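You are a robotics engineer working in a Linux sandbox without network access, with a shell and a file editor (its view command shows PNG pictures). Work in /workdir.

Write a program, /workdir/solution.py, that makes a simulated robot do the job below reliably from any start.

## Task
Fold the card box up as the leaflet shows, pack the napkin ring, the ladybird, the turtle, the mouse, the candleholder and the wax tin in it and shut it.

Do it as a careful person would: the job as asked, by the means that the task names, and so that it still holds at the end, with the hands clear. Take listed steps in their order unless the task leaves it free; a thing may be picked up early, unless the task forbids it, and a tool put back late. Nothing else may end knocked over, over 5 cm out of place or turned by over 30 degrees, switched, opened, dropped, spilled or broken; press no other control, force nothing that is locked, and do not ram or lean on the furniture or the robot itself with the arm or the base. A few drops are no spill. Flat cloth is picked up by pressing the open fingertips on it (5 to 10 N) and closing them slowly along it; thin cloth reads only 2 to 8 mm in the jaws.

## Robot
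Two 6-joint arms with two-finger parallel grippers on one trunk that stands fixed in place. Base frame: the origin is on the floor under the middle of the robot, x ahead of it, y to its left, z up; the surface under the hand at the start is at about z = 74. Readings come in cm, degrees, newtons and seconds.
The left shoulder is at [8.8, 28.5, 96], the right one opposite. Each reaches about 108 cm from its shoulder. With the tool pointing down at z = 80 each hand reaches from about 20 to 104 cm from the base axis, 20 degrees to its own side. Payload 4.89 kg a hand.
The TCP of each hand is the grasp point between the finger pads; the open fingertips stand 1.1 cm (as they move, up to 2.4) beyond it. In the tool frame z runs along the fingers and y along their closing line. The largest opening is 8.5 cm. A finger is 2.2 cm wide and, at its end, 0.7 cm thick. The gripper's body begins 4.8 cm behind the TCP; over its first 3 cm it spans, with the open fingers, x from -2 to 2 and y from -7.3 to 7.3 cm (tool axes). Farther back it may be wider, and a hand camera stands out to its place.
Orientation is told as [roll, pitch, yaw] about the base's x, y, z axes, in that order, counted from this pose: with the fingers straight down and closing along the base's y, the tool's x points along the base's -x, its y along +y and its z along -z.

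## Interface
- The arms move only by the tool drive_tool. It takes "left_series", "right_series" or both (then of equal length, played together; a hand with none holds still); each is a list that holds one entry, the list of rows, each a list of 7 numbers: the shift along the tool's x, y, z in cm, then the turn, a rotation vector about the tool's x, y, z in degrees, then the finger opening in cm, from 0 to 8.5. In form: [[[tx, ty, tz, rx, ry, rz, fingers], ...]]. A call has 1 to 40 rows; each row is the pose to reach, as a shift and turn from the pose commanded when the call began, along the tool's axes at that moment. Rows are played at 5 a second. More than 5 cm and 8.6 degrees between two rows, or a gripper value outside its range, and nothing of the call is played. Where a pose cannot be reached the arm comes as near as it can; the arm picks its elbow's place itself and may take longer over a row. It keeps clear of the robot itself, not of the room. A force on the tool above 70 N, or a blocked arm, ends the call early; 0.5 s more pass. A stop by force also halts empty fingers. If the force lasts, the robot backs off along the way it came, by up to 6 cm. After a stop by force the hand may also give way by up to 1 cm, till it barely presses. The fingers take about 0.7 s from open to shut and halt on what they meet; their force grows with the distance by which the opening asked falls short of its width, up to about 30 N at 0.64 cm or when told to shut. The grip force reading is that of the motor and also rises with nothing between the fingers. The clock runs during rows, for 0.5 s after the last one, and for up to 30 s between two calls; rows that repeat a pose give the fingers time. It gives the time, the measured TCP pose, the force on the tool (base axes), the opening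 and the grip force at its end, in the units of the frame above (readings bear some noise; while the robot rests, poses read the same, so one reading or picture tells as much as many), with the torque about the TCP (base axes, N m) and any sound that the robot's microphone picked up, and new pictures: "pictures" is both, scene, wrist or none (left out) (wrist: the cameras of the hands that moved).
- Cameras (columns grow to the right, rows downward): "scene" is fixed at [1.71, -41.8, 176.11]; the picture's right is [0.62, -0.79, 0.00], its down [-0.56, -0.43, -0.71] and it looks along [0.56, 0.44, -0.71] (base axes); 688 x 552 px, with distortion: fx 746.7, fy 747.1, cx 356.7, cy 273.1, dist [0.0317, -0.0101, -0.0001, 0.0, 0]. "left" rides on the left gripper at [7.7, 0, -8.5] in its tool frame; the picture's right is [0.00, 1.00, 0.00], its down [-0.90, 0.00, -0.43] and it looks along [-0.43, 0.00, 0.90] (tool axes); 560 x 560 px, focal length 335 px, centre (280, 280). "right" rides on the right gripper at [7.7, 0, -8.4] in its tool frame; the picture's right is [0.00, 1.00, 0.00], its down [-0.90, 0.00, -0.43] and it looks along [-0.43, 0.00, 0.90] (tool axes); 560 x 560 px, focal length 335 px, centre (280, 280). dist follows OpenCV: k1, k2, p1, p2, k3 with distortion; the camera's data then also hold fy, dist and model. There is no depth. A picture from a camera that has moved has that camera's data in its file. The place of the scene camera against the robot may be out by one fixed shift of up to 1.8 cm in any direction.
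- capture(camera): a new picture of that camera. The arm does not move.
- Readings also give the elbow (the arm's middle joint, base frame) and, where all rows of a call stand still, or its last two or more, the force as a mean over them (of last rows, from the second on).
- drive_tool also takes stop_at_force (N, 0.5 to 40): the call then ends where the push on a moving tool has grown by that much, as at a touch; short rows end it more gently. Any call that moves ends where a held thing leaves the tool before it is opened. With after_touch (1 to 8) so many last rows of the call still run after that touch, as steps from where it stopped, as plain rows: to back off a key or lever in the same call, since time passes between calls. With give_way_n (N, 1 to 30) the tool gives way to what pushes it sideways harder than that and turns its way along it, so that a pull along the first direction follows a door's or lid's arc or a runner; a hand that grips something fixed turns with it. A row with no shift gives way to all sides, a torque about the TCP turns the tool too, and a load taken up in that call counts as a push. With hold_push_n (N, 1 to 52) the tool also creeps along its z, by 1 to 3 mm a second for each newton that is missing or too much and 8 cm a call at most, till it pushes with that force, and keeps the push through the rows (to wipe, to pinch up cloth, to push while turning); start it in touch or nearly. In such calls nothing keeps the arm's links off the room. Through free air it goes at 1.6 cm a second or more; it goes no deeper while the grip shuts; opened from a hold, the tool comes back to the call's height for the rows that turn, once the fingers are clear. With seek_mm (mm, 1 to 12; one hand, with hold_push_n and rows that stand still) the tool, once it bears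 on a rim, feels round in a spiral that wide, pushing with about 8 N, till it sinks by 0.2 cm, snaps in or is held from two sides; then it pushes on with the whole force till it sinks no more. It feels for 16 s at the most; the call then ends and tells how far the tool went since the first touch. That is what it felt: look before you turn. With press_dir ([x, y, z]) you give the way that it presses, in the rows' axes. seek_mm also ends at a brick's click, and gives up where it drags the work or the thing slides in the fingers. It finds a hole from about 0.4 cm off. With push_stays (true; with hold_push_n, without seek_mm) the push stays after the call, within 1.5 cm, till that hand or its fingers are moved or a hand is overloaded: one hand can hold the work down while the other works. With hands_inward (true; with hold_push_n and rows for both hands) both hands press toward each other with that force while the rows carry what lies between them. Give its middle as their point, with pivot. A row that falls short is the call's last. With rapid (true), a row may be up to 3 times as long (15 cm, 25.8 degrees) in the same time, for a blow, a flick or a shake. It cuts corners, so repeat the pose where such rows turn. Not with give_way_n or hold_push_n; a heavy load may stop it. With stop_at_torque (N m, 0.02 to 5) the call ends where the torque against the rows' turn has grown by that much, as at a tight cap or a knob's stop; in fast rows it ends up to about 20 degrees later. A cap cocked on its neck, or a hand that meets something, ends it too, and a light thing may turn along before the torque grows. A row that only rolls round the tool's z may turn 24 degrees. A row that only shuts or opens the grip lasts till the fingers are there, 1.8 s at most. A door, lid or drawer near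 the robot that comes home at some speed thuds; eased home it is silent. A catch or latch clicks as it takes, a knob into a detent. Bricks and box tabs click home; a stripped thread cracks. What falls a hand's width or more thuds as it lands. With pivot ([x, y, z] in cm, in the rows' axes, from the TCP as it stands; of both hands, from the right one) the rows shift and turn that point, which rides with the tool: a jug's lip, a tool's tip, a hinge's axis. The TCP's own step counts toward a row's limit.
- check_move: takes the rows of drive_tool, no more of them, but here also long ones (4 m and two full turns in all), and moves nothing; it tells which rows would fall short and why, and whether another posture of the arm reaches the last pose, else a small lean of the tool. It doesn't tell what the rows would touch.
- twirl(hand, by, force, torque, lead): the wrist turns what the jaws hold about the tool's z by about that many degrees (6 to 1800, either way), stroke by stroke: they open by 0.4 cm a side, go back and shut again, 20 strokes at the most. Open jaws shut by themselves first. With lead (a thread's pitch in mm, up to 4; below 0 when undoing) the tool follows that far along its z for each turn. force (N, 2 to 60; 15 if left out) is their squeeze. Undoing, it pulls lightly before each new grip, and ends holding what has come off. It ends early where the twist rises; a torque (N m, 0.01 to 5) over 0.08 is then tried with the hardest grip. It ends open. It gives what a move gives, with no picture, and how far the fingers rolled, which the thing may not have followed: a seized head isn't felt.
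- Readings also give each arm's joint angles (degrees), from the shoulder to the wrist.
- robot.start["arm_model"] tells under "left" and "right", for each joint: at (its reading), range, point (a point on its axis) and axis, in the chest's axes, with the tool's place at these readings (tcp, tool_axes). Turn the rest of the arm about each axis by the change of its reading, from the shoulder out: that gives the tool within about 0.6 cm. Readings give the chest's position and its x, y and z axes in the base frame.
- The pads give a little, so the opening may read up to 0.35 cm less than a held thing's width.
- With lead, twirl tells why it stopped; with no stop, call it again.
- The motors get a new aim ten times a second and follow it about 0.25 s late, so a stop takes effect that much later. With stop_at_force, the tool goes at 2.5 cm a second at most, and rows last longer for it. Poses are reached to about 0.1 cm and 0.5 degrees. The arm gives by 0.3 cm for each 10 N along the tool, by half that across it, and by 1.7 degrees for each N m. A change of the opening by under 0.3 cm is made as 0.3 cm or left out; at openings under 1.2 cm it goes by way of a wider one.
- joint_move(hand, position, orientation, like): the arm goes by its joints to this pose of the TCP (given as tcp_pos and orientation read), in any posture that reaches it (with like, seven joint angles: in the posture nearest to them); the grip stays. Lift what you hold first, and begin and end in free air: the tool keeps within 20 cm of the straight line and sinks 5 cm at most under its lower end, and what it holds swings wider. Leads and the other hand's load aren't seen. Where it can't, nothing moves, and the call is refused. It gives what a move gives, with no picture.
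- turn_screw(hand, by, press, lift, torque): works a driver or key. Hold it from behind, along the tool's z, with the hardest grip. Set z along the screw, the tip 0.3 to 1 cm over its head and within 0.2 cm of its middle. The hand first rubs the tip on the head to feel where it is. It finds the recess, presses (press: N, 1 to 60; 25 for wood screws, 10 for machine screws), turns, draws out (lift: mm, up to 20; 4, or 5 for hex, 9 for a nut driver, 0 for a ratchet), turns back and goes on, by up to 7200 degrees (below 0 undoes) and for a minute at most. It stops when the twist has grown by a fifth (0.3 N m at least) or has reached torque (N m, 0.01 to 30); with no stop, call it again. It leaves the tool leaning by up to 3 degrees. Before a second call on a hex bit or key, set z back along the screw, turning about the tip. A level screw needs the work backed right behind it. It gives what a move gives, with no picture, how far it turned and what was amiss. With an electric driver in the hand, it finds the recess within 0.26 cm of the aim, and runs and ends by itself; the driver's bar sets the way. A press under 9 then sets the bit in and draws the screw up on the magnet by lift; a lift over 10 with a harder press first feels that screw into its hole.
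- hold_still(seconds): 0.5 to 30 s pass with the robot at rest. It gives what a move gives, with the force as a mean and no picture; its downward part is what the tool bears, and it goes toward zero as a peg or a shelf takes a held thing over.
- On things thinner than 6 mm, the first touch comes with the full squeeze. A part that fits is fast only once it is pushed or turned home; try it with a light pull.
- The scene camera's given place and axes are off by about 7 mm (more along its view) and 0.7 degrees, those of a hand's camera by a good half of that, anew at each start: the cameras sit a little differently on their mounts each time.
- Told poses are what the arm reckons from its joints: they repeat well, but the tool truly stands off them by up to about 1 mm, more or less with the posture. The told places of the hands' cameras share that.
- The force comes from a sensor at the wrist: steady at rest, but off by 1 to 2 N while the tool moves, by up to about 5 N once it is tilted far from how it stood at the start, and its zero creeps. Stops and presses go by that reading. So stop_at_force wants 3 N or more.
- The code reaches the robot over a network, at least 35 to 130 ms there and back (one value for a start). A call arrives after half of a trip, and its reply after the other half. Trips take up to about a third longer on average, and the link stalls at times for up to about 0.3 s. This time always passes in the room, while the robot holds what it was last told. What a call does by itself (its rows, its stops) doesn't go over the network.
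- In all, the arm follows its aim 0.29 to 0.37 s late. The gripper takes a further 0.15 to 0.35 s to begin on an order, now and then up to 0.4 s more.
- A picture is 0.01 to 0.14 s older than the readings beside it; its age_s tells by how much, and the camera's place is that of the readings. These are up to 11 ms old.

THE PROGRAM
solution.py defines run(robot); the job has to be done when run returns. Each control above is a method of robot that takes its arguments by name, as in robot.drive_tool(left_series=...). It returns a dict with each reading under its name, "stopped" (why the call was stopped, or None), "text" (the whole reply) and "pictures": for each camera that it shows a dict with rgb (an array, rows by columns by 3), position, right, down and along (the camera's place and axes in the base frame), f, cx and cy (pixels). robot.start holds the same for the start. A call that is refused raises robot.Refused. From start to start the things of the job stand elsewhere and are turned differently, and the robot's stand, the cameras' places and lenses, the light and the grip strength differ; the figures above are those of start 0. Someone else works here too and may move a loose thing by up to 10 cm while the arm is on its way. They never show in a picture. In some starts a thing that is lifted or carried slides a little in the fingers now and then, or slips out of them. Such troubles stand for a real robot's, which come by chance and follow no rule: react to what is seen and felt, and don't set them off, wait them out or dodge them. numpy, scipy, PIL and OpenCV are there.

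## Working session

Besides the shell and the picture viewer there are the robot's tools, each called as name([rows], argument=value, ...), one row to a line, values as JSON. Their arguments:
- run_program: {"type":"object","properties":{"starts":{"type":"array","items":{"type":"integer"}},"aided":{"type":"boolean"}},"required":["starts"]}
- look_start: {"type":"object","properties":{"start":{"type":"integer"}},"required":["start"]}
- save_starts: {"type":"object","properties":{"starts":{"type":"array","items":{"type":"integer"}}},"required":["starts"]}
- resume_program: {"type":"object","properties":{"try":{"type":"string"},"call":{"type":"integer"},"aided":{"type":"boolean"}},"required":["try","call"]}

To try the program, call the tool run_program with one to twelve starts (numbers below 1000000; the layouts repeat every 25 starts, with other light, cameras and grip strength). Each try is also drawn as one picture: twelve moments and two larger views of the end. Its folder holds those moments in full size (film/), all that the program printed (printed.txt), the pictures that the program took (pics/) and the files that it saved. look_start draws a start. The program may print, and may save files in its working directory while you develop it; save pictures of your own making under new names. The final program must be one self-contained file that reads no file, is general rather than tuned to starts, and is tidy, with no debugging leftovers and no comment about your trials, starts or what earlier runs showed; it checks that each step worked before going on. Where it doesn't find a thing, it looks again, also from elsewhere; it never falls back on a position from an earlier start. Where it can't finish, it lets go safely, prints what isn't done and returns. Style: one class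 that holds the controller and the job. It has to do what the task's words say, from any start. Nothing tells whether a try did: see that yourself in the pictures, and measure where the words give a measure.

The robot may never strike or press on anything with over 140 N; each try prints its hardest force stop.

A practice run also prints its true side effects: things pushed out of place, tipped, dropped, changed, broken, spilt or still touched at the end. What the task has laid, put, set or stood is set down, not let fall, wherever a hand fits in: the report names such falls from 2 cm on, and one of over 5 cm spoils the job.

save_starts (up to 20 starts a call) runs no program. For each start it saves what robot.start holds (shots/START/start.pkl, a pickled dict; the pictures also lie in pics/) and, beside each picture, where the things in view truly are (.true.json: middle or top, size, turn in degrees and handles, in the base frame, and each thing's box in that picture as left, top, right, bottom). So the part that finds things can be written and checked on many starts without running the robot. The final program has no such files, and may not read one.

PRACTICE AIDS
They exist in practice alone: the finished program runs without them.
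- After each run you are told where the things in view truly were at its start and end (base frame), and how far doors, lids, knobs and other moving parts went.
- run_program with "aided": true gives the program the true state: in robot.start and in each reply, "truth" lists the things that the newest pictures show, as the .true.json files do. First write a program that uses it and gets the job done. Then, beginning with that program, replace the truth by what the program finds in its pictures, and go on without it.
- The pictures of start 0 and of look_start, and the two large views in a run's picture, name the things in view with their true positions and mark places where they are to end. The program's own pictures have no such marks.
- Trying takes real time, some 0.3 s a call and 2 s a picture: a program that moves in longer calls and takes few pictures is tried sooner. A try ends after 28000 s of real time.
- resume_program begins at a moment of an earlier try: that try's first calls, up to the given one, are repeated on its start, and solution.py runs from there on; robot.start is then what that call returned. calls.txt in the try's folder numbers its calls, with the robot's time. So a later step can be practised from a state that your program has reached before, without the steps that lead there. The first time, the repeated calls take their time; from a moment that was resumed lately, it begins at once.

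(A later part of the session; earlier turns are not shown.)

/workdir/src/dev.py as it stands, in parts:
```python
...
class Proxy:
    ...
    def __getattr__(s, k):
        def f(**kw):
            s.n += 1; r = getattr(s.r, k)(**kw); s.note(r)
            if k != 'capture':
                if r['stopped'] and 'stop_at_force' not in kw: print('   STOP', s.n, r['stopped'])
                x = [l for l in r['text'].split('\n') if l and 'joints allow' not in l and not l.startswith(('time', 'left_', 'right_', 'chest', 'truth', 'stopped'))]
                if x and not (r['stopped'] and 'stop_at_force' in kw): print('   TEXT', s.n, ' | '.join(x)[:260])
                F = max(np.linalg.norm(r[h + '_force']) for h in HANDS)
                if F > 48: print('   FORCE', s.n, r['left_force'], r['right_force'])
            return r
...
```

```bash
cd /workdir && sed -i "s/'joints allow' not in l and/'joints allow' not in l and 'stops so far' not in l and/" src/dev.py; grep -E "#88 |STOP 88" runs/045_start9/log.txt | cut -c1-500; grep -E "drag|fit \[" runs/045_start9/log.txt | cut -c1-110 | tail -12; grep -i "stop\|hardest" runs/045_start9/printed.txt | head -3
```

```text
   STOP 88 stopped in row 4 (left hand): the force on the tool passed its limit at 70 N (the readings are from after the stop); the commanded pose is now the measured one
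      #88 t153 stopped in row 4 (left hand): the force on the tool passed its limit at 70 N (the readings are from after the stop); the commanded pose is now the measured one l[-0.53 15.78  0.29] F[-0.9 -0.1  2.9] g0.00 r[-1.62 -7.39  0.53] F[-1.8 -1.6  4.1] g0.00  
   #98 t164 drag [78.07 23.54 35.69] [76.03 20.46 27.58] [74.4  18.   21.09] 10
   #121 t204 fit [76.57 19.84 28.5 ]   err [-0.01  0.05  0.5 ] | 
   #121 t204 drag [76.57 19.84 28.5 ] [74.37 16.94 20.12] [72.61 14.63 13.41] 10
   #144 t242 fit [74.72 16.21 20.01]   err [0.02 0.   0.01] | 
   #144 t242 drag [74.72 16.21 20.01] [72.38 13.62 11.67] [70.51 11.55  5.  ] 10
   #167 t280 fit [72.69 12.78 11.41]   err [0.01 0.09 0.41] | 
   #167 t280 drag [72.69 12.78 11.41] [70.64 11.19  4.89] [69.1 10.   0. ] 8
   #189 t316 fit [71.05 10.83  5.51]   err [-0.05  0.04 -0.49] | 
   #189 t316 drag [71.05 10.83  5.51] [70.07 10.42  2.75] [69.1 10.   0. ] 5
   #209 t349 fit [70.21 10.26  3.09]   err [0.02 0.06 0.09] | 
   #215 t365 fit [70.17 10.2   3.03]   err [-0.03  0.    0.03] | 
   #232 t404 fit [70.27 10.2   2.65] NS=92 NFE=-31 NBE=-39  err [-0.03  0.01 -0.35] | LFE=-38 LS=91
```

```bash
cd /workdir && ls && wc -l src/* && cat src/a_head.py
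```

```text
L
S
__pycache__
base.py
base_proven.py
col.py
crops.py
ff.py
fitc.py
geo.py
items.py
kin.py
mk
mont.py
off2.py
off3.py
offline.py
pics
reach.py
res.pkl
runs
shots
solution.py
src
start0
stats.py
v
vis.py
  163 src/a_head.py
  191 src/b_motion.py
  309 src/c_vision.py
  129 src/d_plan.py
   81 src/dev.py
  272 src/e_fold.py
  195 src/f_pack.py
   64 src/g_job.py
 1404 total
"""Folds a flat mailer box, packs six small things in it and shuts the lid.

Units are cm, degrees, newtons and seconds. The box frame has its origin on the table under the
middle of the box floor, v toward the lid, u across it (away from the robot) and z up. A hand's
pose is seven numbers: TCP x, y, z, yaw, the lean of its body toward x and y, and the opening.
A step that does not go as planned raises RuntimeError and is tried again after a fresh look.
"""
import re
from functools import partial

import cv2
import numpy as np
from scipy import ndimage
from scipy.optimize import least_squares
from scipy.spatial.transform import Rotation

HANDS = ("left", "right")
UP = np.array([0.0, 0.0, 1.0])
TOOL_DOWN = np.diag([-1.0, 1.0, -1.0])
TRIES = 5
OPEN = 8.5
REACH = 80.6  # longest span from shoulder to wrist that is used
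CARD = 0.3
WALL = 5.15  # height of the rolled front wall

# Panel: parent, a point of its hinge, the way from the hinge to its free edge, its flat outline.
PANELS = {
    "floor": (None, None, None, [(-9.15, -8.65), (9.15, -8.65), (9.15, 8.65), (-9.15, 8.65)]),
    "front": ("floor", (0, -8.65), (0, -1), [(-9.2, -8.65), (9.2, -8.65), (9.2, -13.47), (-9.2, -13.47)]),
    "rim": ("front", (0, -13.47), (0, -1), [(-8.95, -13.47), (8.95, -13.47), (8.95, -14.16), (-8.95, -14.16)]),
    "inner": ("rim", (0, -14.16), (0, -1), [
        (-8.95, -14.16), (-8.6, -18.9), (-6.6, -18.9), (-6.6, -19.2), (-3.2, -19.2), (-3.2, -18.9),
        (3.2, -18.9), (3.2, -19.2), (6.6, -19.2), (6.6, -18.9), (8.6, -18.9), (8.95, -14.16)]),
    "back": ("floor", (0, 8.65), (0, 1), [(-9.2, 8.65), (9.2, 8.65), (9.2, 13.47), (-9.2, 13.47)]),
    "lid": ("back", (0, 13.47), (0, 1), [(-8.7, 13.47), (8.7, 13.47), (8.7, 29.76), (-8.7, 29.76)]),
    "flap": ("lid", (0, 29.76), (0, 1), [(-8.28, 29.76), (8.28, 29.76), (7.1, 33.75), (-7.1, 33.75)]),
}
SIDES = {"near": -1, "far": 1}
for side, sign in SIDES.items():
    for part, parent, hinge, way, corners in (
        ("side", "floor", (9.15, 0), (1, 0), [(9.15, -8.32), (13.98, -8.32), (13.98, 8.32), (9.15, 8.32)]),
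        ("front ear", side + " side", (0, -8.32), (0, -1),
         [(9.5, -8.32), (9.5, -14.42), (12.8, -14.42), (13.8, -12.4), (13.8, -8.32)]),
        ("back ear", side + " side", (0, 8.32), (0, 1),
         [(9.5, 8.32), (9.5, 13.85), (12.8, 13.85), (13.8, 11.8), (13.8, 8.32)]),
        ("wing", "lid", (8.7, 0), (1, 0), [(8.7, 14.0), (9.4, 14.1), (10.2, 14.6), (11.1, 15.5), (11.9, 16.8),
                                           (12.75, 18.3), (12.75, 27.5), (8.7, 29.13)]),
    ):
        PANELS[f"{side} {part}"] = (parent, (hinge[0] * sign, hinge[1]), (way[0] * sign, way[1]),
                                    [(u * sign, v) for u, v in corners])

# Things in packing order. Seen from above each is a shape of one colour with the half axes "body",
# between the heights "levels". "size" is its whole length and its gripped width. "slot" is its
# place in the box: u, v and the yaw of its long axis.
THINGS = {
    "napkin ring": dict(colour="polished", shape="ring", body=(2.15, 2.15), levels=[2.0], size=(4.3, 4.1),
                        slot=(5.6, -2.7, 0)),
    "ladybird": dict(colour="red", shape="oval", body=(2.3, 1.5), levels=[0.9], size=(5.8, 3.0),
                     slot=(-4.6, 4.3, 90)),
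    "turtle": dict(colour="lime", shape="oval", body=(2.5, 1.6), levels=[0.9], size=(5.9, 3.3),
                   slot=(0.9, 3.6, 90)),
    "mouse": dict(colour="silver", shape="oval", body=(2.25, 1.45), levels=[1.0], size=(5.9, 3.1),
                  slot=(-0.4, -3.4, 90)),
    "candleholder": dict(colour="brass", shape="hexagon", body=(2.1, 2.1), levels=[0.1, 1.9], size=(4.2, 3.6),
                         slot=(5.5, 3.4, 0)),
    "wax tin": dict(colour="blue", shape="disc", body=(2.2, 2.2), levels=[0.1, 1.9], size=(4.4, 4.4),
                    slot=(-5.4, -2.7, 0)),
}

# What each stage of the work needs, in the box frame. Rectangles (half width, first v, last v) give
# the box's "body" and what must be "clear" of other things. "rests" must lie over the table. The
# flap edge "brink" must not lie just at the table's edge. "keys" are the hands' farthest poses
# (hand, u, v, z, yaw, lean, toward).
STAGES = {
    "tray": dict(body=[(14.2, -14.6, 29.5), (9.1, -19.4, 34)],
                 clear=[(14.6, -15, 34.5), (9.6, -20, 0), (18, -1, 6), (3, -23.5, 0)],
                 rests=[(-8.2, -9), (0, -22), (16.5, 2.5), (0, 27)], brink=(-14, 2.5),
                 keys=[("left", 15.9, 2.5, 0, -90, 0, 0), ("right", 0, -5, 5, 0, 0, 0),
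                       ("right", 13, -11, 1, 0, 18, -150)]),
    "lid": dict(body=[(9.6, -9.1, 14), (13, 14, 34)],
                clear=[(12.3, -12, 12), (17, 12, 38)],
                rests=[(-8.2, -9), (-7, 29), (15.5, 23.5), (0, 35.5)], brink=(-12.75, 23.5),
                keys=[("left", 14.7, 23.5, 0, -90, 0, 0), ("right", 2, 19, 0.6, 0, 35, -90),
                      ("right", 5.5, 3.4, 0.8, 0, 4, -145)]),
}


def spin(vector):
    """The rotation matrix of a rotation vector in degrees."""
    return cv2.Rodrigues(np.radians(np.asarray(vector, float)))[0]


def unit(degrees):
    return np.array([np.cos(np.radians(degrees)), np.sin(np.radians(degrees))])


def bearing(vector):
    return float(np.degrees(np.arctan2(vector[1], vector[0])))


def wrap(degrees, period=360):
    return (degrees + period / 2) % period - period / 2


def to_world(place, points):
    """Plane points given in the frame of place (x, y, yaw), in the base frame."""
    c, s = unit(place[2])
    return np.asarray(points, float) @ np.array([[c, s], [-s, c]]) + place[:2]


def to_local(place, points):
    c, s = unit(place[2])
    return (np.asarray(points, float) - place[:2]) @ np.array([[c, -s], [s, c]])


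def gap(points, half_x, half_y):
    """Signed distances of points from a rectangle round the origin."""
    beyond = np.abs(points) - [half_x, half_y]
    return np.linalg.norm(np.maximum(beyond, 0), axis=-1) + np.minimum(beyond.max(-1), 0)


def sample(image, pixels):
    pixels = pixels.astype(np.float32)
    return cv2.remap(image.astype(np.float32), pixels[..., 0], pixels[..., 1], cv2.INTER_LINEAR)


def filled(mask):
    """A mask with each of its patches grown to its convex hull."""
    result = np.zeros(mask.shape, np.uint8)
    for contour in cv2.findContours(mask.astype(np.uint8), cv2.RETR_EXTERNAL, cv2.CHAIN_APPROX_SIMPLE)[0]:
        cv2.fillConvexPoly(result, cv2.convexHull(contour), 1)
    return result > 0


def attitude(pose):
    """The tool's axes at a pose."""
    return spin([-pose[5], pose[4], 0]) @ spin(UP * pose[3]) @ TOOL_DOWN


def finger_reach(jaw):
    """How far the fingertips stand beyond the TCP at an opening."""
    return np.interp(jaw, [0, 2, 4, 6, 7.5, OPEN], [2.42, 2.38, 2.2, 1.86, 1.46, 1.1])


def fingertip(pose):
    return pose[:3] + attitude(pose)[:, 2] * finger_reach(pose[6])


def posed(tip, yaw=0, lean=(0, 0), jaw=0, across=0):
    """The pose that has at tip the point of the fingertips `across` along their closing line."""
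    pose = np.r_[0.0, 0.0, 0.0, yaw, lean, jaw]
    pose[:3] = tip - attitude(pose) @ [0, across, finger_reach(jaw)]
    return pose


def shifted(pose, by):
    return pose + np.r_[by, 0, 0, 0, 0]


def opened(pose, jaw):
    return np.r_[pose[:6], jaw]
```

```bash
cd /workdir && cat src/b_motion.py src/d_plan.py
```

```text
class BoxPacker:
    """The controller of both arms and the job."""

    def __init__(self, robot):
        self.robot = robot
        self.reply = robot.start
        self.arms = robot.start["arm_model"]
        self.aim = {hand: self.measured(hand, 0) for hand in HANDS}
        self.zero = {hand: np.zeros(3) for hand in HANDS}
        self.mount = {hand: np.zeros(6) for hand in HANDS}
        self.cast = dict.fromkeys(HANDS, (-0.29, -0.22))  # the table's green as each camera shows it
        self.sounds = ""
        self.carried = None  # the hand that holds a thing, and the pose at which it took it
        self.table = 74.0
        self.outline = None  # the table top's corners
        self.clutter = self.tall = np.zeros((0, 2))
        self.box = np.zeros(3)  # x, y, yaw
        self.fold = dict.fromkeys(PANELS, 0.0)
        self.stage = None
        self.things = {}  # name: x, y, yaw
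        self.packed = []

    # ------------------------------------------------------------------ arms

    def measured(self, hand, near_yaw):
        axes = Rotation.from_euler("xyz", self.reply[hand + "_orientation"], degrees=True).as_matrix() @ TOOL_DOWN
        back = -axes[:, 2]
        lean = unit(bearing(back)) * np.degrees(np.arctan2(np.hypot(*back[:2]), back[2]))
        yaw = bearing(-spin([lean[1], -lean[0], 0]) @ axes[:, 0])
        width = np.clip(self.reply[hand + "_width"], 0, OPEN)
        return np.r_[self.reply[hand + "_tcp_pos"], near_yaw + wrap(yaw - near_yaw), lean, width]

    def tare(self, hand):
        self.zero[hand] = np.array(self.reply[hand + "_force"], float)

    def force(self, hand):
        return np.array(self.reply[hand + "_force"], float) - self.zero[hand]

    def give(self, hand, force):
        """How far the arm, as it stands, yields to a force on the tool."""
        arm, angles = self.arms[hand], self.reply[hand + "_joint angles"]
        axes, origin, lines = np.eye(3), np.zeros(3), []
        for joint in (0, 1, 3, 4, 5, 6):
            axis, point = np.array(arm["axis"][joint]), np.array(arm["point"][joint])
            lines.append((axes @ axis, axes @ point + origin))
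            turn = spin(axis * (angles[joint] - arm["at"][joint]))
            origin, axes = origin + axes @ (point - turn @ point), axes @ turn
        tcp = axes @ arm["tcp"] + origin
        levers = np.array([np.cross(axis, tcp - point) for axis, point in lines]).T / 100
        along = attitude(self.aim[hand])[:, 2]
        joints = (levers * [0.036, 0.033, 0.025, 0.16, 0.15, 0.15]) @ levers.T
        return (joints + 0.0158 * np.eye(3) + 0.013 * np.outer(along, along)) @ force

    def shoulder(self, hand):
        return np.add(self.arms[hand]["point"][0], self.reply["chest position"])

    def posture(self, hand, pose):
        """The span from shoulder to wrist and the wrist's roll that a pose takes."""
        axes = attitude(pose)
        wrist = pose[:3] - 24.21 * axes[:, 2] - self.shoulder(hand)
        offset = 13.4 if hand == "right" else -13.4
        heading = bearing(wrist) - np.degrees(np.arcsin(offset / np.hypot(*wrist[:2])))
        normal = np.r_[unit(heading + 90), 0]
        link = np.cross(axes[:, 2], normal)
        link /= np.linalg.norm(link)
        roll = bearing([-link @ axes[:, 0], link @ axes[:, 1]])
        plain = pose[3] - heading
        return np.linalg.norm(wrist - 10 * link - offset * normal), plain + wrap(abs(roll) * np.sign(plain) - plain)

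    def reaches(self, hand, pose, spare=0.0):
        span, roll = self.posture(hand, pose)
        return span <= REACH - spare and abs(roll) <= 171

    def leaned(self, hand, pose, spare=0.0):
        """The pose, leaned about the fingertips toward the shoulder as far as the reach asks for."""
        tip = fingertip(pose)
        home = unit(bearing(self.shoulder(hand) - tip))
        for extra in range(50):
            trial = posed(tip, pose[3], pose[4:6] + home * extra, pose[6])
            if self.posture(hand, trial)[0] <= REACH - spare:
                break
        return trial

    def drive(self, hands, rows, **options):
        """One call of drive_tool. Gives the reason if it was stopped."""
        series = {}
        for i, hand in enumerate(hands):
            axes = attitude(self.aim[hand])
            series[hand + "_series"] = [[[
                *(axes.T @ (pose[:3] - self.aim[hand][:3])).tolist(),
                *Rotation.from_matrix(axes.T @ attitude(pose)).as_rotvec(degrees=True).tolist(),
                float(np.clip(pose[6], 0, OPEN))] for pose in rows[:, i]]]
        self.reply = self.robot.drive_tool(**series, pictures="none", **options)
        self.sounds += "".join(line for line in self.reply["text"].splitlines() if line.startswith("heard"))
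        stopped = self.reply["stopped"]
        for hand in HANDS:
            if hand in hands:
                self.aim[hand] = rows[-1, hands.index(hand)].copy()
            reached = self.measured(hand, self.aim[hand][3])
            slack = 0.9 + 0.05 * np.linalg.norm(self.reply[hand + "_force"])
            short = hand in hands and np.linalg.norm(reached[:3] - self.aim[hand][:3]) > slack
            if short or self.reply["stopped"]:  # a stop resets what both hands are told
                self.aim[hand][:6] = reached[:6]
                stopped = stopped or f"the {hand} hand fell short"
        return stopped

    def play(self, paths, step=4.0, swing=7.5, guard=None):
        """Moves hands together through lists of poses. With guard, tells whether a touch ended it."""
        hands = list(paths)
        still = {hand: pose.copy() for hand, pose in self.aim.items() if hand not in hands}
        marks = np.array([[self.aim[hand], *paths[hand]] for hand in hands]).swapaxes(0, 1)
        rows = []
        for start, end in zip(marks, marks[1:]):
            change = end - start
            length = np.linalg.norm(change[:, :3], axis=1).max() / step
            angle = (np.abs(change[:, 3]) + np.linalg.norm(change[:, 4:6], axis=1)).max() / swing
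            rows.extend(np.linspace(start, end, int(max(length, angle, 0.5) + 0.999) + 1)[1:])
        rows = np.array(rows)
        while len(rows):
            stopped = self.drive(hands, rows[:40], **({"stop_at_force": guard} if guard else {}))
            if not stopped:
                rows = rows[40:]
            elif "left the tool" in stopped and not self.carried:
                # Open fingers that come off the card can be taken for losing a held thing.
                rows = rows[min(int((re.findall(r"row (\d+)", stopped) or [40])[0]), len(rows)) - 1:]
                rest = {hand: [pose] * len(rows) for hand, pose in still.items()}
                return self.play({**rest, **dict(zip(hands, rows.swapaxes(0, 1)))}, step, swing, guard)
            elif guard and "left the tool" not in stopped and "fell short" not in stopped:
                return True
            else:
                raise RuntimeError(stopped)
        return False

    def go(self, hand, *poses, **options):
        return self.play({hand: poses}, **options)

    def grip(self, hand, jaw):
        self.go(hand, *[opened(self.aim[hand], jaw)] * 4)
        return self.reply[hand + "_width"]

    def wait(self, seconds):
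        self.reply = self.robot.hold_still(seconds=seconds)

    def raised(self, hand, pose, height):
        """The pose with the fingertips at least this high over the table."""
        return self.leaned(hand, shifted(pose, UP * max(0, self.table + height - fingertip(pose)[2])))

    def ascent(self, hand, height):
        """Poses that first take a hand's push off, so that nothing is dragged, and then raise it."""
        slack = np.r_[self.reply[hand + "_tcp_pos"], self.aim[hand][3:]]
        return [slack, self.raised(hand, slack, height)]

    def travel(self, hand, goal, height=9.0):
        """Goes up, across at a safe height and down to the goal."""
        ascent, last = self.ascent(hand, height), self.raised(hand, goal, height)
        between = [self.leaned(hand, pose) for pose in np.linspace(ascent[-1], last, 4)[1:-1]]
        self.go(hand, *ascent, *between, last, goal)

    def park(self, hand):
        spot = np.r_[self.shoulder(hand)[:2] + (54, 14 if hand == "left" else 6), self.table + 24]
        self.travel(hand, posed(spot, jaw=OPEN), 16)

    def at(self, u, v, z, yaw=0, lean=0, toward=0, jaw=0, across=0, box=None):
        """A pose given in the box frame; the hand's body leans toward that bearing."""
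        box = self.box if box is None else box
        tip = np.r_[to_world(box, (u, v)), self.table + z]
        return posed(tip, yaw + box[2], lean * unit(toward + box[2]), jaw, across)

    def along(self, u, v, z):
        """A direction or force given in the box frame."""
        return spin(UP * self.box[2]) @ [u, v, z]

    def approach(self, hand, contact, height=9.0):
        """Brings the fingers' lowest corner to just over the height of contact. Gives the touching pose."""
        axes = attitude(contact)
        contact = shifted(contact, UP * (1.1 * abs(axes[2, 0]) + (0.65 + contact[6] / 2) * abs(axes[2, 1])))
        self.travel(hand, self.raised(hand, contact, fingertip(contact)[2] - self.table + 6), height)
        if self.go(hand, shifted(contact, UP * 0.6), guard=6):
            raise RuntimeError("something is under the fingers")
        self.tare(hand)
        return contact

    def press(self, hand, contact, push, against=(0, 0)):
        """Presses the box down, braced against the sideways push that the other hand will give."""
        self.go(hand, contact, shifted(contact, -self.give(hand, self.along(*against, push))), step=0.4)
        if self.force(hand)[2] < 0.55 * push:
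            raise RuntimeError("the holding hand does not bear on the box")

    def hold(self, hand, contact, push=33, against=(0, 0), height=9.0):
        self.press(hand, self.approach(hand, contact, height), push, against)

    # ------------------------------------------------------------------ bringing the box within reach

    def thing_points(self, names):
        """Points that fill the footprints of things."""
        disc = np.array([radius * unit(angle) for radius in (0.5, 0.3, 0.1) for angle in range(0, 360, 20)])
        return np.vstack([np.zeros((0, 2))] + [to_world(self.things[name], disc * THINGS[name]["size"])
                                               for name in names])

    def box_points(self):
        """Points along the edges of all panels."""
        return np.vstack([np.linspace(a, b, int(np.linalg.norm(b - a) * 2) + 2)
                          for face in self.faces(self.frames(self.box, self.fold))
                          for a, b in zip(face, np.roll(face, -1, 0))])

    @staticmethod
    def zone_gaps(rectangles, boxes, points):
        """The least distance of each point from the rectangles, with the box at any of the places."""
        local = np.array([to_local(box, points) for box in boxes])
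        return np.min([gap(local - [0, (first + last) / 2], half, (last - first) / 2)
                       for half, first, last in rectangles], axis=(0, 1))

    def in_way(self, rectangles, boxes, margin=0.2):
        return {name for name in self.things.keys() - self.packed
                if self.zone_gaps(rectangles, boxes, self.thing_points([name])).min() < margin}

    def leeway(self, stage, box):
        """By how much a place of the box meets the tightest need of a stage."""
        needs = STAGES[stage]
        return min((6 - abs(box[2])) / 3,
                   self.inside_table(to_world(box, needs["rests"])).min(),
                   abs(self.inside_table(to_world(box, needs["brink"]))) - 0.9,
                   *(REACH + 0.7 - self.posture(hand, self.at(*key, box=box))[0] for hand, *key in needs["keys"]),
                   self.zone_gaps(needs["clear"], [box], self.clutter).min(initial=9))

    def choose_station(self, stage):
        """A place near the table's front edge that suits a stage and has the fewest things in the way."""
        def cost(box):
            return (100 * max(0, 0.9 - self.leeway(stage, box)) + 0.1 * abs(box[1] - 10) - 0.5 * box[0]
                    + 10 * len(self.in_way(STAGES[stage]["clear"], [box], 1.0)))

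        edge = self.outline[:, 0].min()
        station = min((np.array([edge + inset, y, 0]) for inset in (10.6, 10.0, 9.5, 9.0) for y in range(-4, 29)),
                      key=cost)
        if self.leeway(stage, station) < 0:
            raise RuntimeError("there is no room to work on the box")
        return station

    def plan_route(self, stage, goal):
        """Places for the box, close together, on a way to the goal that sweeps past other things."""
        def sweep(*marks):
            return np.vstack([np.linspace(a, b, int(np.linalg.norm((b - a) * [1, 1, 0.55]) / 1.2) + 2)
                              for a, b in zip(marks, marks[1:])])

        def cost(route):
            bumps = np.clip(0.5 - self.zone_gaps(body, route, clutter), 0, None).sum()
            overhang = max(0, 8 - self.inside_table(route[:, :2]).min())
            return 100 * (bumps + overhang) + 25 * len(self.in_way(body, route)) + len(route)

        body = STAGES[stage]["body"]
        clutter = self.clutter[np.linalg.norm(self.clutter - (self.box + goal)[:2] / 2, axis=1) < 42]
        detours = [np.array([x, y, yaw]) for x in np.linspace(self.box[0], goal[0], 4)
                   for y in np.arange(min(self.box[1], goal[1]), max(self.box[1], goal[1]) + 9, 3)
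                   for yaw in np.linspace(self.box[2], goal[2], 3)]
        return min([sweep(self.box, goal)] + [sweep(self.box, via, goal) for via in detours], key=cost)

    def drag(self, route):
        """Slides the blank along a route under the fingertips of both hands; it lags behind a little."""
        def borne(spot):
            return min(self.inside_table(to_world(box, spot)) for box in route) > 3.5

        walled = max(self.fold["near side"], self.fold["far side"]) > 30
        spots = {"left": next(filter(borne, [(u, v) for v in (25, 20, 16, 11) for u in (0, 5, -5)]), None),
                 "right": (0, 0) if walled else (0, -7)}
        if spots["left"] is None:
            raise RuntimeError("the lid has no table under it")
        tracks, contacts = {}, {}
        for hand, spot in spots.items():
            lean = (0, 0) if hand == "left" else (0, -10)
            tracks[hand] = np.array([np.r_[to_world(box, spot), self.table + CARD] for box in route])
            lean = max((self.leaned(hand, posed(tip, lean=lean), 1.5)[4:6] for tip in tracks[hand]),
                       key=np.linalg.norm)
            contacts[hand] = self.approach(hand, posed(tracks[hand][0], lean=lean), 14)
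        for hand, contact in contacts.items():
            self.press(hand, contact, 18)
        for mark in (0, *range(1, len(route), 2), -1, -1):
            goals = {}
            for hand, track in tracks.items():
                pose = shifted(contacts[hand], track[mark] - track[0])
                pose[2] = self.reply[hand + "_tcp_pos"][2]
                goals[hand] = [shifted(pose, -self.give(hand, np.r_[self.force(hand)[:2], 16]))]
            self.play(goals, step=0.6)
        self.box = route[-1].copy()
        self.play({hand: self.ascent(hand, 3) for hand in tracks}, step=1)

    def tow(self, route):
        """Slides the box along a route by its finished front wall."""
        def astride(box, jaw, z=3.0):
            return self.leaned("right", opened(self.at(0, -8.35, z, box=box), jaw))

        self.park("left")
        self.travel("right", astride(self.box, 3.2, 6.5))
        if self.go("right", astride(self.box, 3.2), step=0.5, guard=6) or not 0.6 < self.grip("right", 0) < 1.6:
            raise RuntimeError("the front wall is not in the fingers")
        self.go("right", *[astride(box, 0) for box in route], step=0.6)
        self.box = route[-1].copy()
        self.grip("right", 3)
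        self.go("right", astride(self.box, 3, 8))

    def take_station(self, stage):
        """Gets the box to where a stage can be worked, with nothing in the way."""
        needs = STAGES[stage]
        for _ in range(12):
            self.survey()
            if self.leeway(stage, self.box) > 0 and not self.in_way(needs["clear"], [self.box]):
                self.stage = stage
                return
            goal = self.choose_station(stage)
            route = self.plan_route(stage, goal)
            zones = [(needs["body"], route), (needs["clear"], [goal])]
            blocking = set().union(*(self.in_way(*zone) for zone in zones))
            for name in sorted(blocking, key=lambda name: self.things[name][1]):
                self.set_aside(name, zones + [(STAGES["lid"]["clear"], [np.r_[goal[0], 10, 0]])])
            if blocking:
                continue
            if self.fold["inner"] > 80:
                self.tow(route)
            else:
                self.drag(route[:10])
        raise RuntimeError("the box does not get to a place where it can be worked on")
```

```bash
cd /workdir && cat src/c_vision.py
```

```text
    # ------------------------------------------------------------------ pictures

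    def snap(self, hand):
        """Takes a picture with a hand's camera (fingers open) and sorts its pixels by colour."""
        return self.sorted_view(hand, self.robot.capture(camera=hand)["pictures"][hand])

    def sorted_view(self, hand, picture):
        rgb = cv2.GaussianBlur(picture["rgb"].astype(np.float32), (0, 0), 0.7) + 2
        logs = np.log(cv2.GaussianBlur(rgb, (0, 0), 1.2))
        hue = logs[..., ::2] - logs[..., 1:2]
        seen = np.zeros(hue.shape[:2], bool)
        seen[2:322, 2:-2] = seen[2:470, 185:375] = True  # what the fingers leave free
        lit = seen & (logs[..., 1] > np.log(24))
        greens = hue[lit & (abs(hue[..., 0] + 0.29) < 0.21) & (abs(hue[..., 1] + 0.22) < 0.25)]
        if len(greens) > 8000:
            for radius in (0.3, 0.1, 0.05):
                self.cast[hand] = np.median(greens[np.linalg.norm(greens - self.cast[hand], axis=1) < radius], axis=0)
        cast = self.cast[hand]
        red, blue = np.moveaxis(hue - cast, 2, 0)
        colours = dict(
            table=np.hypot(red, blue) < 0.13,
            card=np.hypot(red - 0.49, (blue + 0.15) * 0.9) < 0.17,
            silver=(abs(red - 0.24) < 0.15) & (abs(blue - 0.16) < 0.12),
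            brass=filled(((blue < -0.36) & (red > 0.14) | (rgb[..., :2].min(2) > 240)) & lit),
            lime=(blue < -0.25) & (red < 0.12),
            blue=filled((blue > 0.27) & (red < 0.22) & lit),
            red=(red > 0.75) & (blue > -0.25))
        colours["polished"] = colours["silver"] & (rgb[..., 2] > 1.1 * cv2.blur(rgb[..., 2], (15, 15)))
        return dict({name: mask & lit for name, mask in colours.items()}, hand=hand, seen=seen,
                    warmth=rgb[..., 0] - np.exp(cast[0] - cast[1] + 0.34) * rgb[..., 2],
                    position=np.array(picture["position"], float), focal=picture["f"],
                    axes=np.array([picture["right"], picture["down"], picture["along"]], float).T,
                    centre=np.array([picture["cx"], picture["cy"]]) - 0.5)

    def view_from(self, hand, pose, height=16):
        self.travel(hand, self.leaned(hand, opened(pose, OPEN)), height)
        self.go(hand, self.aim[hand])
        return self.snap(hand)

    def project(self, view, points, mounts=None):
        mount = (mounts or self.mount)[view["hand"]]
        local = (points - view["position"] - view["axes"] @ mount[:3]) @ view["axes"] @ spin(mount[3:])
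        return view["centre"] + view["focal"] * local[..., :2] / np.maximum(local[..., 2:], 1)

    def grid(self, z, step, low=(40, -70), high=(125, 85)):
        x, y = np.meshgrid(np.arange(low[0], high[0], step), np.arange(low[1], high[1], step), indexing="ij")
        return np.dstack([x, y, np.full(x.shape, self.table + z)])

    def overhead(self, views, colour, grid):
        """Where any of the views shows a colour, drawn on a level grid."""
        return np.max([sample(view[colour], self.project(view, grid)) for view in views], axis=0)

    # ------------------------------------------------------------------ seeing the box

    def frames(self, box, fold, table=None):
        """For each panel the rotation and shift that take its flat outline to the base frame."""
        frames = {}
        for name, (parent, hinge, way, _) in PANELS.items():
            if parent is None:
                frames[name] = spin(UP * box[2]), np.r_[box[:2], (table or self.table) + CARD / 2]
            else:
                axes, origin = frames[parent]
                turn, point = spin(np.array([way[1], -way[0], 0]) * fold[name]), np.r_[hinge, 0.0]
                frames[name] = axes @ turn, origin + axes @ (point - turn @ point)
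        return frames

    @staticmethod
    def faces(frames):
        return [np.array([(u, v, z) for u, v in PANELS[name][3]]) @ axes.T + origin
                for name, (axes, origin) in frames.items() for z in (-CARD / 2, CARD / 2)]

    def silhouette(self, view, frames):
        mask = np.zeros(view["seen"].shape, np.uint8)
        for face in self.faces(frames):
            cv2.fillPoly(mask, [np.round(self.project(view, face) * 16).astype(np.int32)], 1, shift=4)
        return mask

    def match_edges(self, view, frames, span):
        """Pairs points of the model's silhouette with card edges up to span pixels away.

        Gives the pairs of each panel and the number of points that the picture contradicts.
        """
        mask = self.silhouette(view, frames)
        ground = view["table"] | view["silver"]
        steps = np.arange(-span - 3, span + 3.1, 0.5)
        pairs, clashes = [], 0
        for name, (axes, origin) in frames.items():
            corners = np.array([(u, v, 0.0) for u, v in PANELS[name][3]])
            edges = [(a, b - a, np.linalg.norm(b - a)) for a, b in zip(corners, np.roll(corners, -1, 0))]
            marks = [(a + way * t / length, way / length) for a, way, length in edges if length > 1
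                     for t in np.linspace(0.45, length - 0.45, int(length / 0.7))]
            points, ways = map(np.array, zip(*marks))
            world = points @ axes.T + origin
            pixels = self.project(view, world)
            tangents = self.project(view, world + 0.1 * ways @ axes.T) - pixels
            normals = tangents[:, ::-1] * [1, -1] / (np.linalg.norm(tangents, axis=1, keepdims=True) + 1e-9)

            def profile(image, offsets):
                return sample(image, pixels[:, None] + normals[:, None] * np.array(offsets)[:, None])

            normals *= np.where(np.diff(profile(mask, [-5, 5])) > 0, -1, 1)
            outward = ((self.project(view, world + 0.1 * axes[:, 2]) - pixels) * normals).sum(1)
            points[:, 2] = np.sign(outward) * CARD / 2
            pixels = self.project(view, points @ axes.T + origin)
            usable = ((profile(mask, [1.8, 5, 8]).max(1) < 0.5) & (profile(mask, [-2, -5]).min(1) > 0.5)
                      & (profile(view["seen"], [-6, 6]).min(1) > 0.99))
            warmth, card, bare = (profile(image, steps) for image in (view["warmth"], view["card"], ground))
            crossing = (warmth[:, 6:-7] > 0) & (warmth[:, 7:-6] <= 0) & (card[:, :-13] > 0.5) & (bare[:, 13:] > 0.5)
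            hit = usable & crossing.any(1)
            index = np.where(crossing, abs(steps[6:-7]), np.inf).argmin(1)[:, None] + 6
            before, after = np.take_along_axis(warmth, index, 1), np.take_along_axis(warmth, index + 1, 1)
            offsets = steps[index] + 0.5 * before / np.maximum(before - after, 1e-6)
            pairs.append((name, points[hit], (pixels + normals * offsets)[hit], normals[hit]))
            wrong = (profile(view["table"], [-5, -3]).min(1) > 0.5) | (profile(view["card"], [3, 5]).min(1) > 0.5)
            clashes += int((usable & ~hit & wrong).sum())
        return pairs, clashes

    def fit_box(self, views, spans=(8, 4, 3), unsure=(), table_spread=None):
        """Fits the box's place and its folds to the views; with table_spread also cameras and table."""
        names = [name for name in PANELS if abs(self.fold[name]) > 5 or name in unsure]
        prior = np.r_[self.box, [self.fold[name] for name in names]]
        spread = np.r_[50, 50, 200, [12 if name in unsure else 2 for name in names]]
        if table_spread:
            prior, spread = np.r_[prior, np.zeros(12), self.table], np.r_[spread, np.full(12, 0.3), table_spread]

        def unpack(x):
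            fold = {**self.fold, **dict(zip(names, x[3:]))}
            mounts = dict(zip(HANDS, x[-13:-1].reshape(2, 6))) if table_spread else self.mount
            return fold, mounts, self.frames(x[:3], fold, x[-1] if table_spread else None)

        def misses(x):
            _, mounts, frames = unpack(x)
            result = []
            for view, (pairs, _) in zip(views, matches):
                world = np.vstack([points @ frames[name][0].T + frames[name][1] for name, points, _, _ in pairs])
                pixels, normals = (np.vstack([pair[i] for pair in pairs]) for i in (2, 3))
                result.append(((self.project(view, world, mounts) - pixels) * normals).sum(1))
            return np.concatenate(result)

        x = prior
        for span in spans:
            _, self.mount, frames = unpack(x)
            matches = [self.match_edges(view, frames, span) for view in views]
            x = least_squares(lambda x: np.r_[misses(x), 2 * (x - prior) / spread], x, loss="soft_l1").x
        errors = np.abs(misses(x))
        good = int((errors < 2.2).sum())
        bad = len(errors) - good + sum(clashes for _, clashes in matches)
        if good < 30 or bad > 0.25 * good:
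            raise RuntimeError("the box does not look as expected")
        self.box, (self.fold, self.mount, _) = x[:3], unpack(x)
        if table_spread:
            self.table = x[-1]

    def guess_folds(self, views, names, options):
        """Sets folds to the angles, of the options given, that explain the views; the first are expected."""
        def mismatch(angles):
            frames = self.frames(self.box, {**self.fold, **dict(zip(names, angles))})
            return sum(np.where(self.silhouette(view, frames), view["table"] | view["silver"], view["card"]).sum()
                       for view in views) - 150 * (angles is options[0])
        self.fold.update(zip(names, map(float, min(options, key=mismatch))))

    def search_box(self, views):
        """Finds the box anywhere on the table."""
        step, half = 0.5, 72
        grid = self.grid(CARD, step)
        evidence = np.pad(self.overhead(views, "card", grid) - self.overhead(views, "table", grid), half)
        best = -np.inf
        for yaw in range(-180, 180, 3):
            shape = np.zeros((2 * half + 1,) * 2, np.float32)
            for face in self.faces(self.frames((0, 0, yaw), self.fold)):
                cv2.fillPoly(shape, [np.round(face[:, 1::-1] / step + half).astype(np.int32)], 1)
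            scores = cv2.matchTemplate(evidence, 2 * shape - cv2.dilate(shape, np.ones((7, 7))), cv2.TM_CCORR)
            if scores.max() > best:
                best = scores.max()
                self.box = np.r_[grid[np.unravel_index(scores.argmax(), scores.shape)][:2], yaw]

    def inspect(self, hand, u, v, yaw, expect=None, height=23):
        """Looks at the box from above and refits it. expect: the panels just folded and their angles."""
        view = self.view_from(hand, self.at(u, v, height, yaw, jaw=OPEN), 9)
        for name, angle in (expect or {}).items():
            others = range(-40 if name.endswith("ear") else 0, 111, 10)
            self.guess_folds([view], [name], [[option] for option in (angle, *others)])
        self.fit_box([view], unsure=expect or ())
        return view

    # ------------------------------------------------------------------ seeing the table and the things

    def find(self, name, view, near=None, within=3.0, floor=0.0):
        """The best match of a thing in a view, anywhere or near a point: its score and (x, y, yaw)."""
        thing = THINGS[name]
        (length, width), shape = thing["body"], thing["shape"]
        step = 0.25 if near is None else 0.1
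        bounds = () if near is None else (near[:2] - within - 3.6, near[:2] + within + 3.6)
        grids = [self.grid(floor + level, step, *bounds) for level in thing["levels"]]
        own = np.min([self.overhead([view], thing["colour"], grid) for grid in grids], axis=0)
        crowded = 1 - np.max([self.overhead([view], "table", grid) + self.overhead([view], "card", grid)
                              for grid in grids], axis=0)
        if shape == "ring" and near is not None:  # from close by its rim is thin
            own = cv2.dilate(own, np.ones((3, 3)))
        half = int(3.6 / step)
        offsets = np.moveaxis(np.mgrid[-half:half + 1, -half:half + 1], 0, 2) * step
        centres = grids[0][half:-half, half:-half, :2]
        taken = np.zeros(centres.shape[:2])
        for other, place in self.things.items():
            if other != name:
                taken += np.linalg.norm(centres - place[:2], axis=2) < 2.0

        def mean(image, weights):
            return cv2.matchTemplate(image, (weights / weights.sum()).astype(np.float32), cv2.TM_CCORR)

        best = -np.inf, None
        for yaw in np.arange(0, {"oval": 180, "hexagon": 60}.get(shape, 1), 15 if near is None else 3):
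            x, y = np.moveaxis(to_local((0, 0, yaw), offsets), 2, 0)
            radius = np.hypot(x * width / length, y)
            if shape == "hexagon":
                radius *= np.cos(np.radians(wrap(np.degrees(np.arctan2(y, x)) - 90, 60))) / np.cos(np.pi / 6)
            body = np.clip((width - radius) / step + 0.5, 0, 1)
            scores = -taken - 0.5 * mean(own, abs(radius - width - 0.5) < 0.5)
            scores -= 0.7 * mean(crowded, abs(radius - width - 0.75) < 0.25)
            if shape == "ring":
                body *= np.clip((radius - width + 0.45) / step + 0.5, 0, 1)
                scores -= mean(own, radius < 0.6 * width)
            scores += mean(own, body)
            if scores.max() > best[0]:
                best = scores.max(), np.r_[centres[np.unravel_index(scores.argmax(), scores.shape)], yaw]
        return best

    def find_things(self, views):
        """Finds the things that are not packed; one that is not seen is forgotten."""
        self.things = {name: self.things[name] for name in self.packed}
        for name in sorted(THINGS.keys() - self.things.keys(), key=lambda name: (name == "mouse", name)):
            found = [self.find(name, view) for view in views]
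            middle = np.median([place[:2] for place in self.things.values()] or [self.box[:2]], axis=0)
            score, place = max(found, key=lambda match: match[0] - 0.004 * np.linalg.norm(match[1][:2] - middle))
            if score > 0.55:
                self.things[name] = place

    def map_table(self, views):
        """Notes the table top's outline and whatever else stands on it."""
        step = 0.5
        grid = self.grid(0, step)
        frames = self.frames(self.box, self.fold)
        for view in views:
            view["beside"] = view["seen"] & (cv2.dilate(self.silhouette(view, frames), np.ones((13, 13))) == 0)
        bare = self.overhead(views, "table", grid) > 0.5
        top = grid[ndimage.binary_dilation(ndimage.binary_erosion(bare, np.ones((7, 7))), np.ones((9, 9)))][:, :2]
        self.outline = cv2.convexHull(top.astype(np.float32))[:, 0].astype(float)
        covered = (self.overhead(views, "beside", grid) > 0.99) & ~bare & (self.inside_table(grid[..., :2]) > 2)
        for place in self.things.values():
            covered &= np.linalg.norm(grid[..., :2] - place[:2], axis=2) > 3.6
        covered = ndimage.binary_opening(covered, np.ones((3, 3)))
        labels, _ = ndimage.label(covered)
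        large = covered & (np.bincount(labels.ravel())[labels] * step ** 2 > 250)
        self.clutter = grid[::2, ::2, :2][covered[::2, ::2]]
        self.tall = grid[::2, ::2, :2][large[::2, ::2]]

    def inside_table(self, points):
        """How far points lie inside the table's edges."""
        ways = np.roll(self.outline, -1, 0) - self.outline
        normals = ways[:, ::-1] * [-1, 1] / np.linalg.norm(ways, axis=1, keepdims=True)
        normals *= np.sign(((self.outline.mean(0) - self.outline) * normals).sum(1, keepdims=True))
        return (points @ normals.T - (self.outline * normals).sum(1)).min(-1)

    def high_views(self, aside=0.0):
        """Pictures of the whole table from both hands."""
        for hand in HANDS:
            self.go(hand, *self.ascent(hand, 16))
        views = []
        for x, lean in ((80, -12), (66, 0)):
            goals = {hand: posed(np.r_[x, y + aside, self.table + 37], lean=(lean, 0), jaw=OPEN)
                     for hand, y in zip(HANDS, (24, -18))}
            self.play({hand: [self.leaned(hand, goal)] * 2 for hand, goal in goals.items()})
            views += [self.snap(hand) for hand in HANDS]
        return views

    def survey(self):
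        """Finds the box, the things and the free table anew."""
        views = self.high_views()
        try:
            self.fit_box(views)
        except RuntimeError:
            self.search_box(views)
            self.fit_box(views, (14, 8, 4, 3))
        self.find_things(views)
        for aside in (-12, 10):
            if len(self.things) < len(THINGS):
                views += self.high_views(aside)
                self.find_things(views)
        self.map_table(views)

    def calibrate(self):
        """Fits the cameras' mounts to the flat blank and feels for the table's height."""
        views = self.high_views()
        self.search_box(views)
        self.fit_box(views, (14, 8, 4, 3), table_spread=2.0)
        x, y = min(self.box[0], 76), self.box[1]
        for hand, other, stops in (("right", "left", ((-16, 0), (-12, 80))), ("left", "right", ((8, -75), (4, 70)))):
            self.park(other)
            for aside, yaw in stops:
                views.append(self.view_from(hand, posed(np.r_[x - 2, y + aside, self.table + 24], yaw, jaw=OPEN)))
        self.fit_box(views, table_spread=2.0)
        over = self.leaned("left", posed(np.r_[self.box[:2], self.table + 2]))
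        self.travel("left", over)
        if not self.go("left", shifted(over, -3.5 * UP), step=0.15, guard=4):
            raise RuntimeError("the table is not felt")
        self.table = fingertip(self.measured("left", 0))[2] - CARD
        views.append(self.view_from("left", posed(np.r_[x, y + 4, self.table + 26], jaw=OPEN)))
        self.fit_box(views, table_spread=0.01)
```

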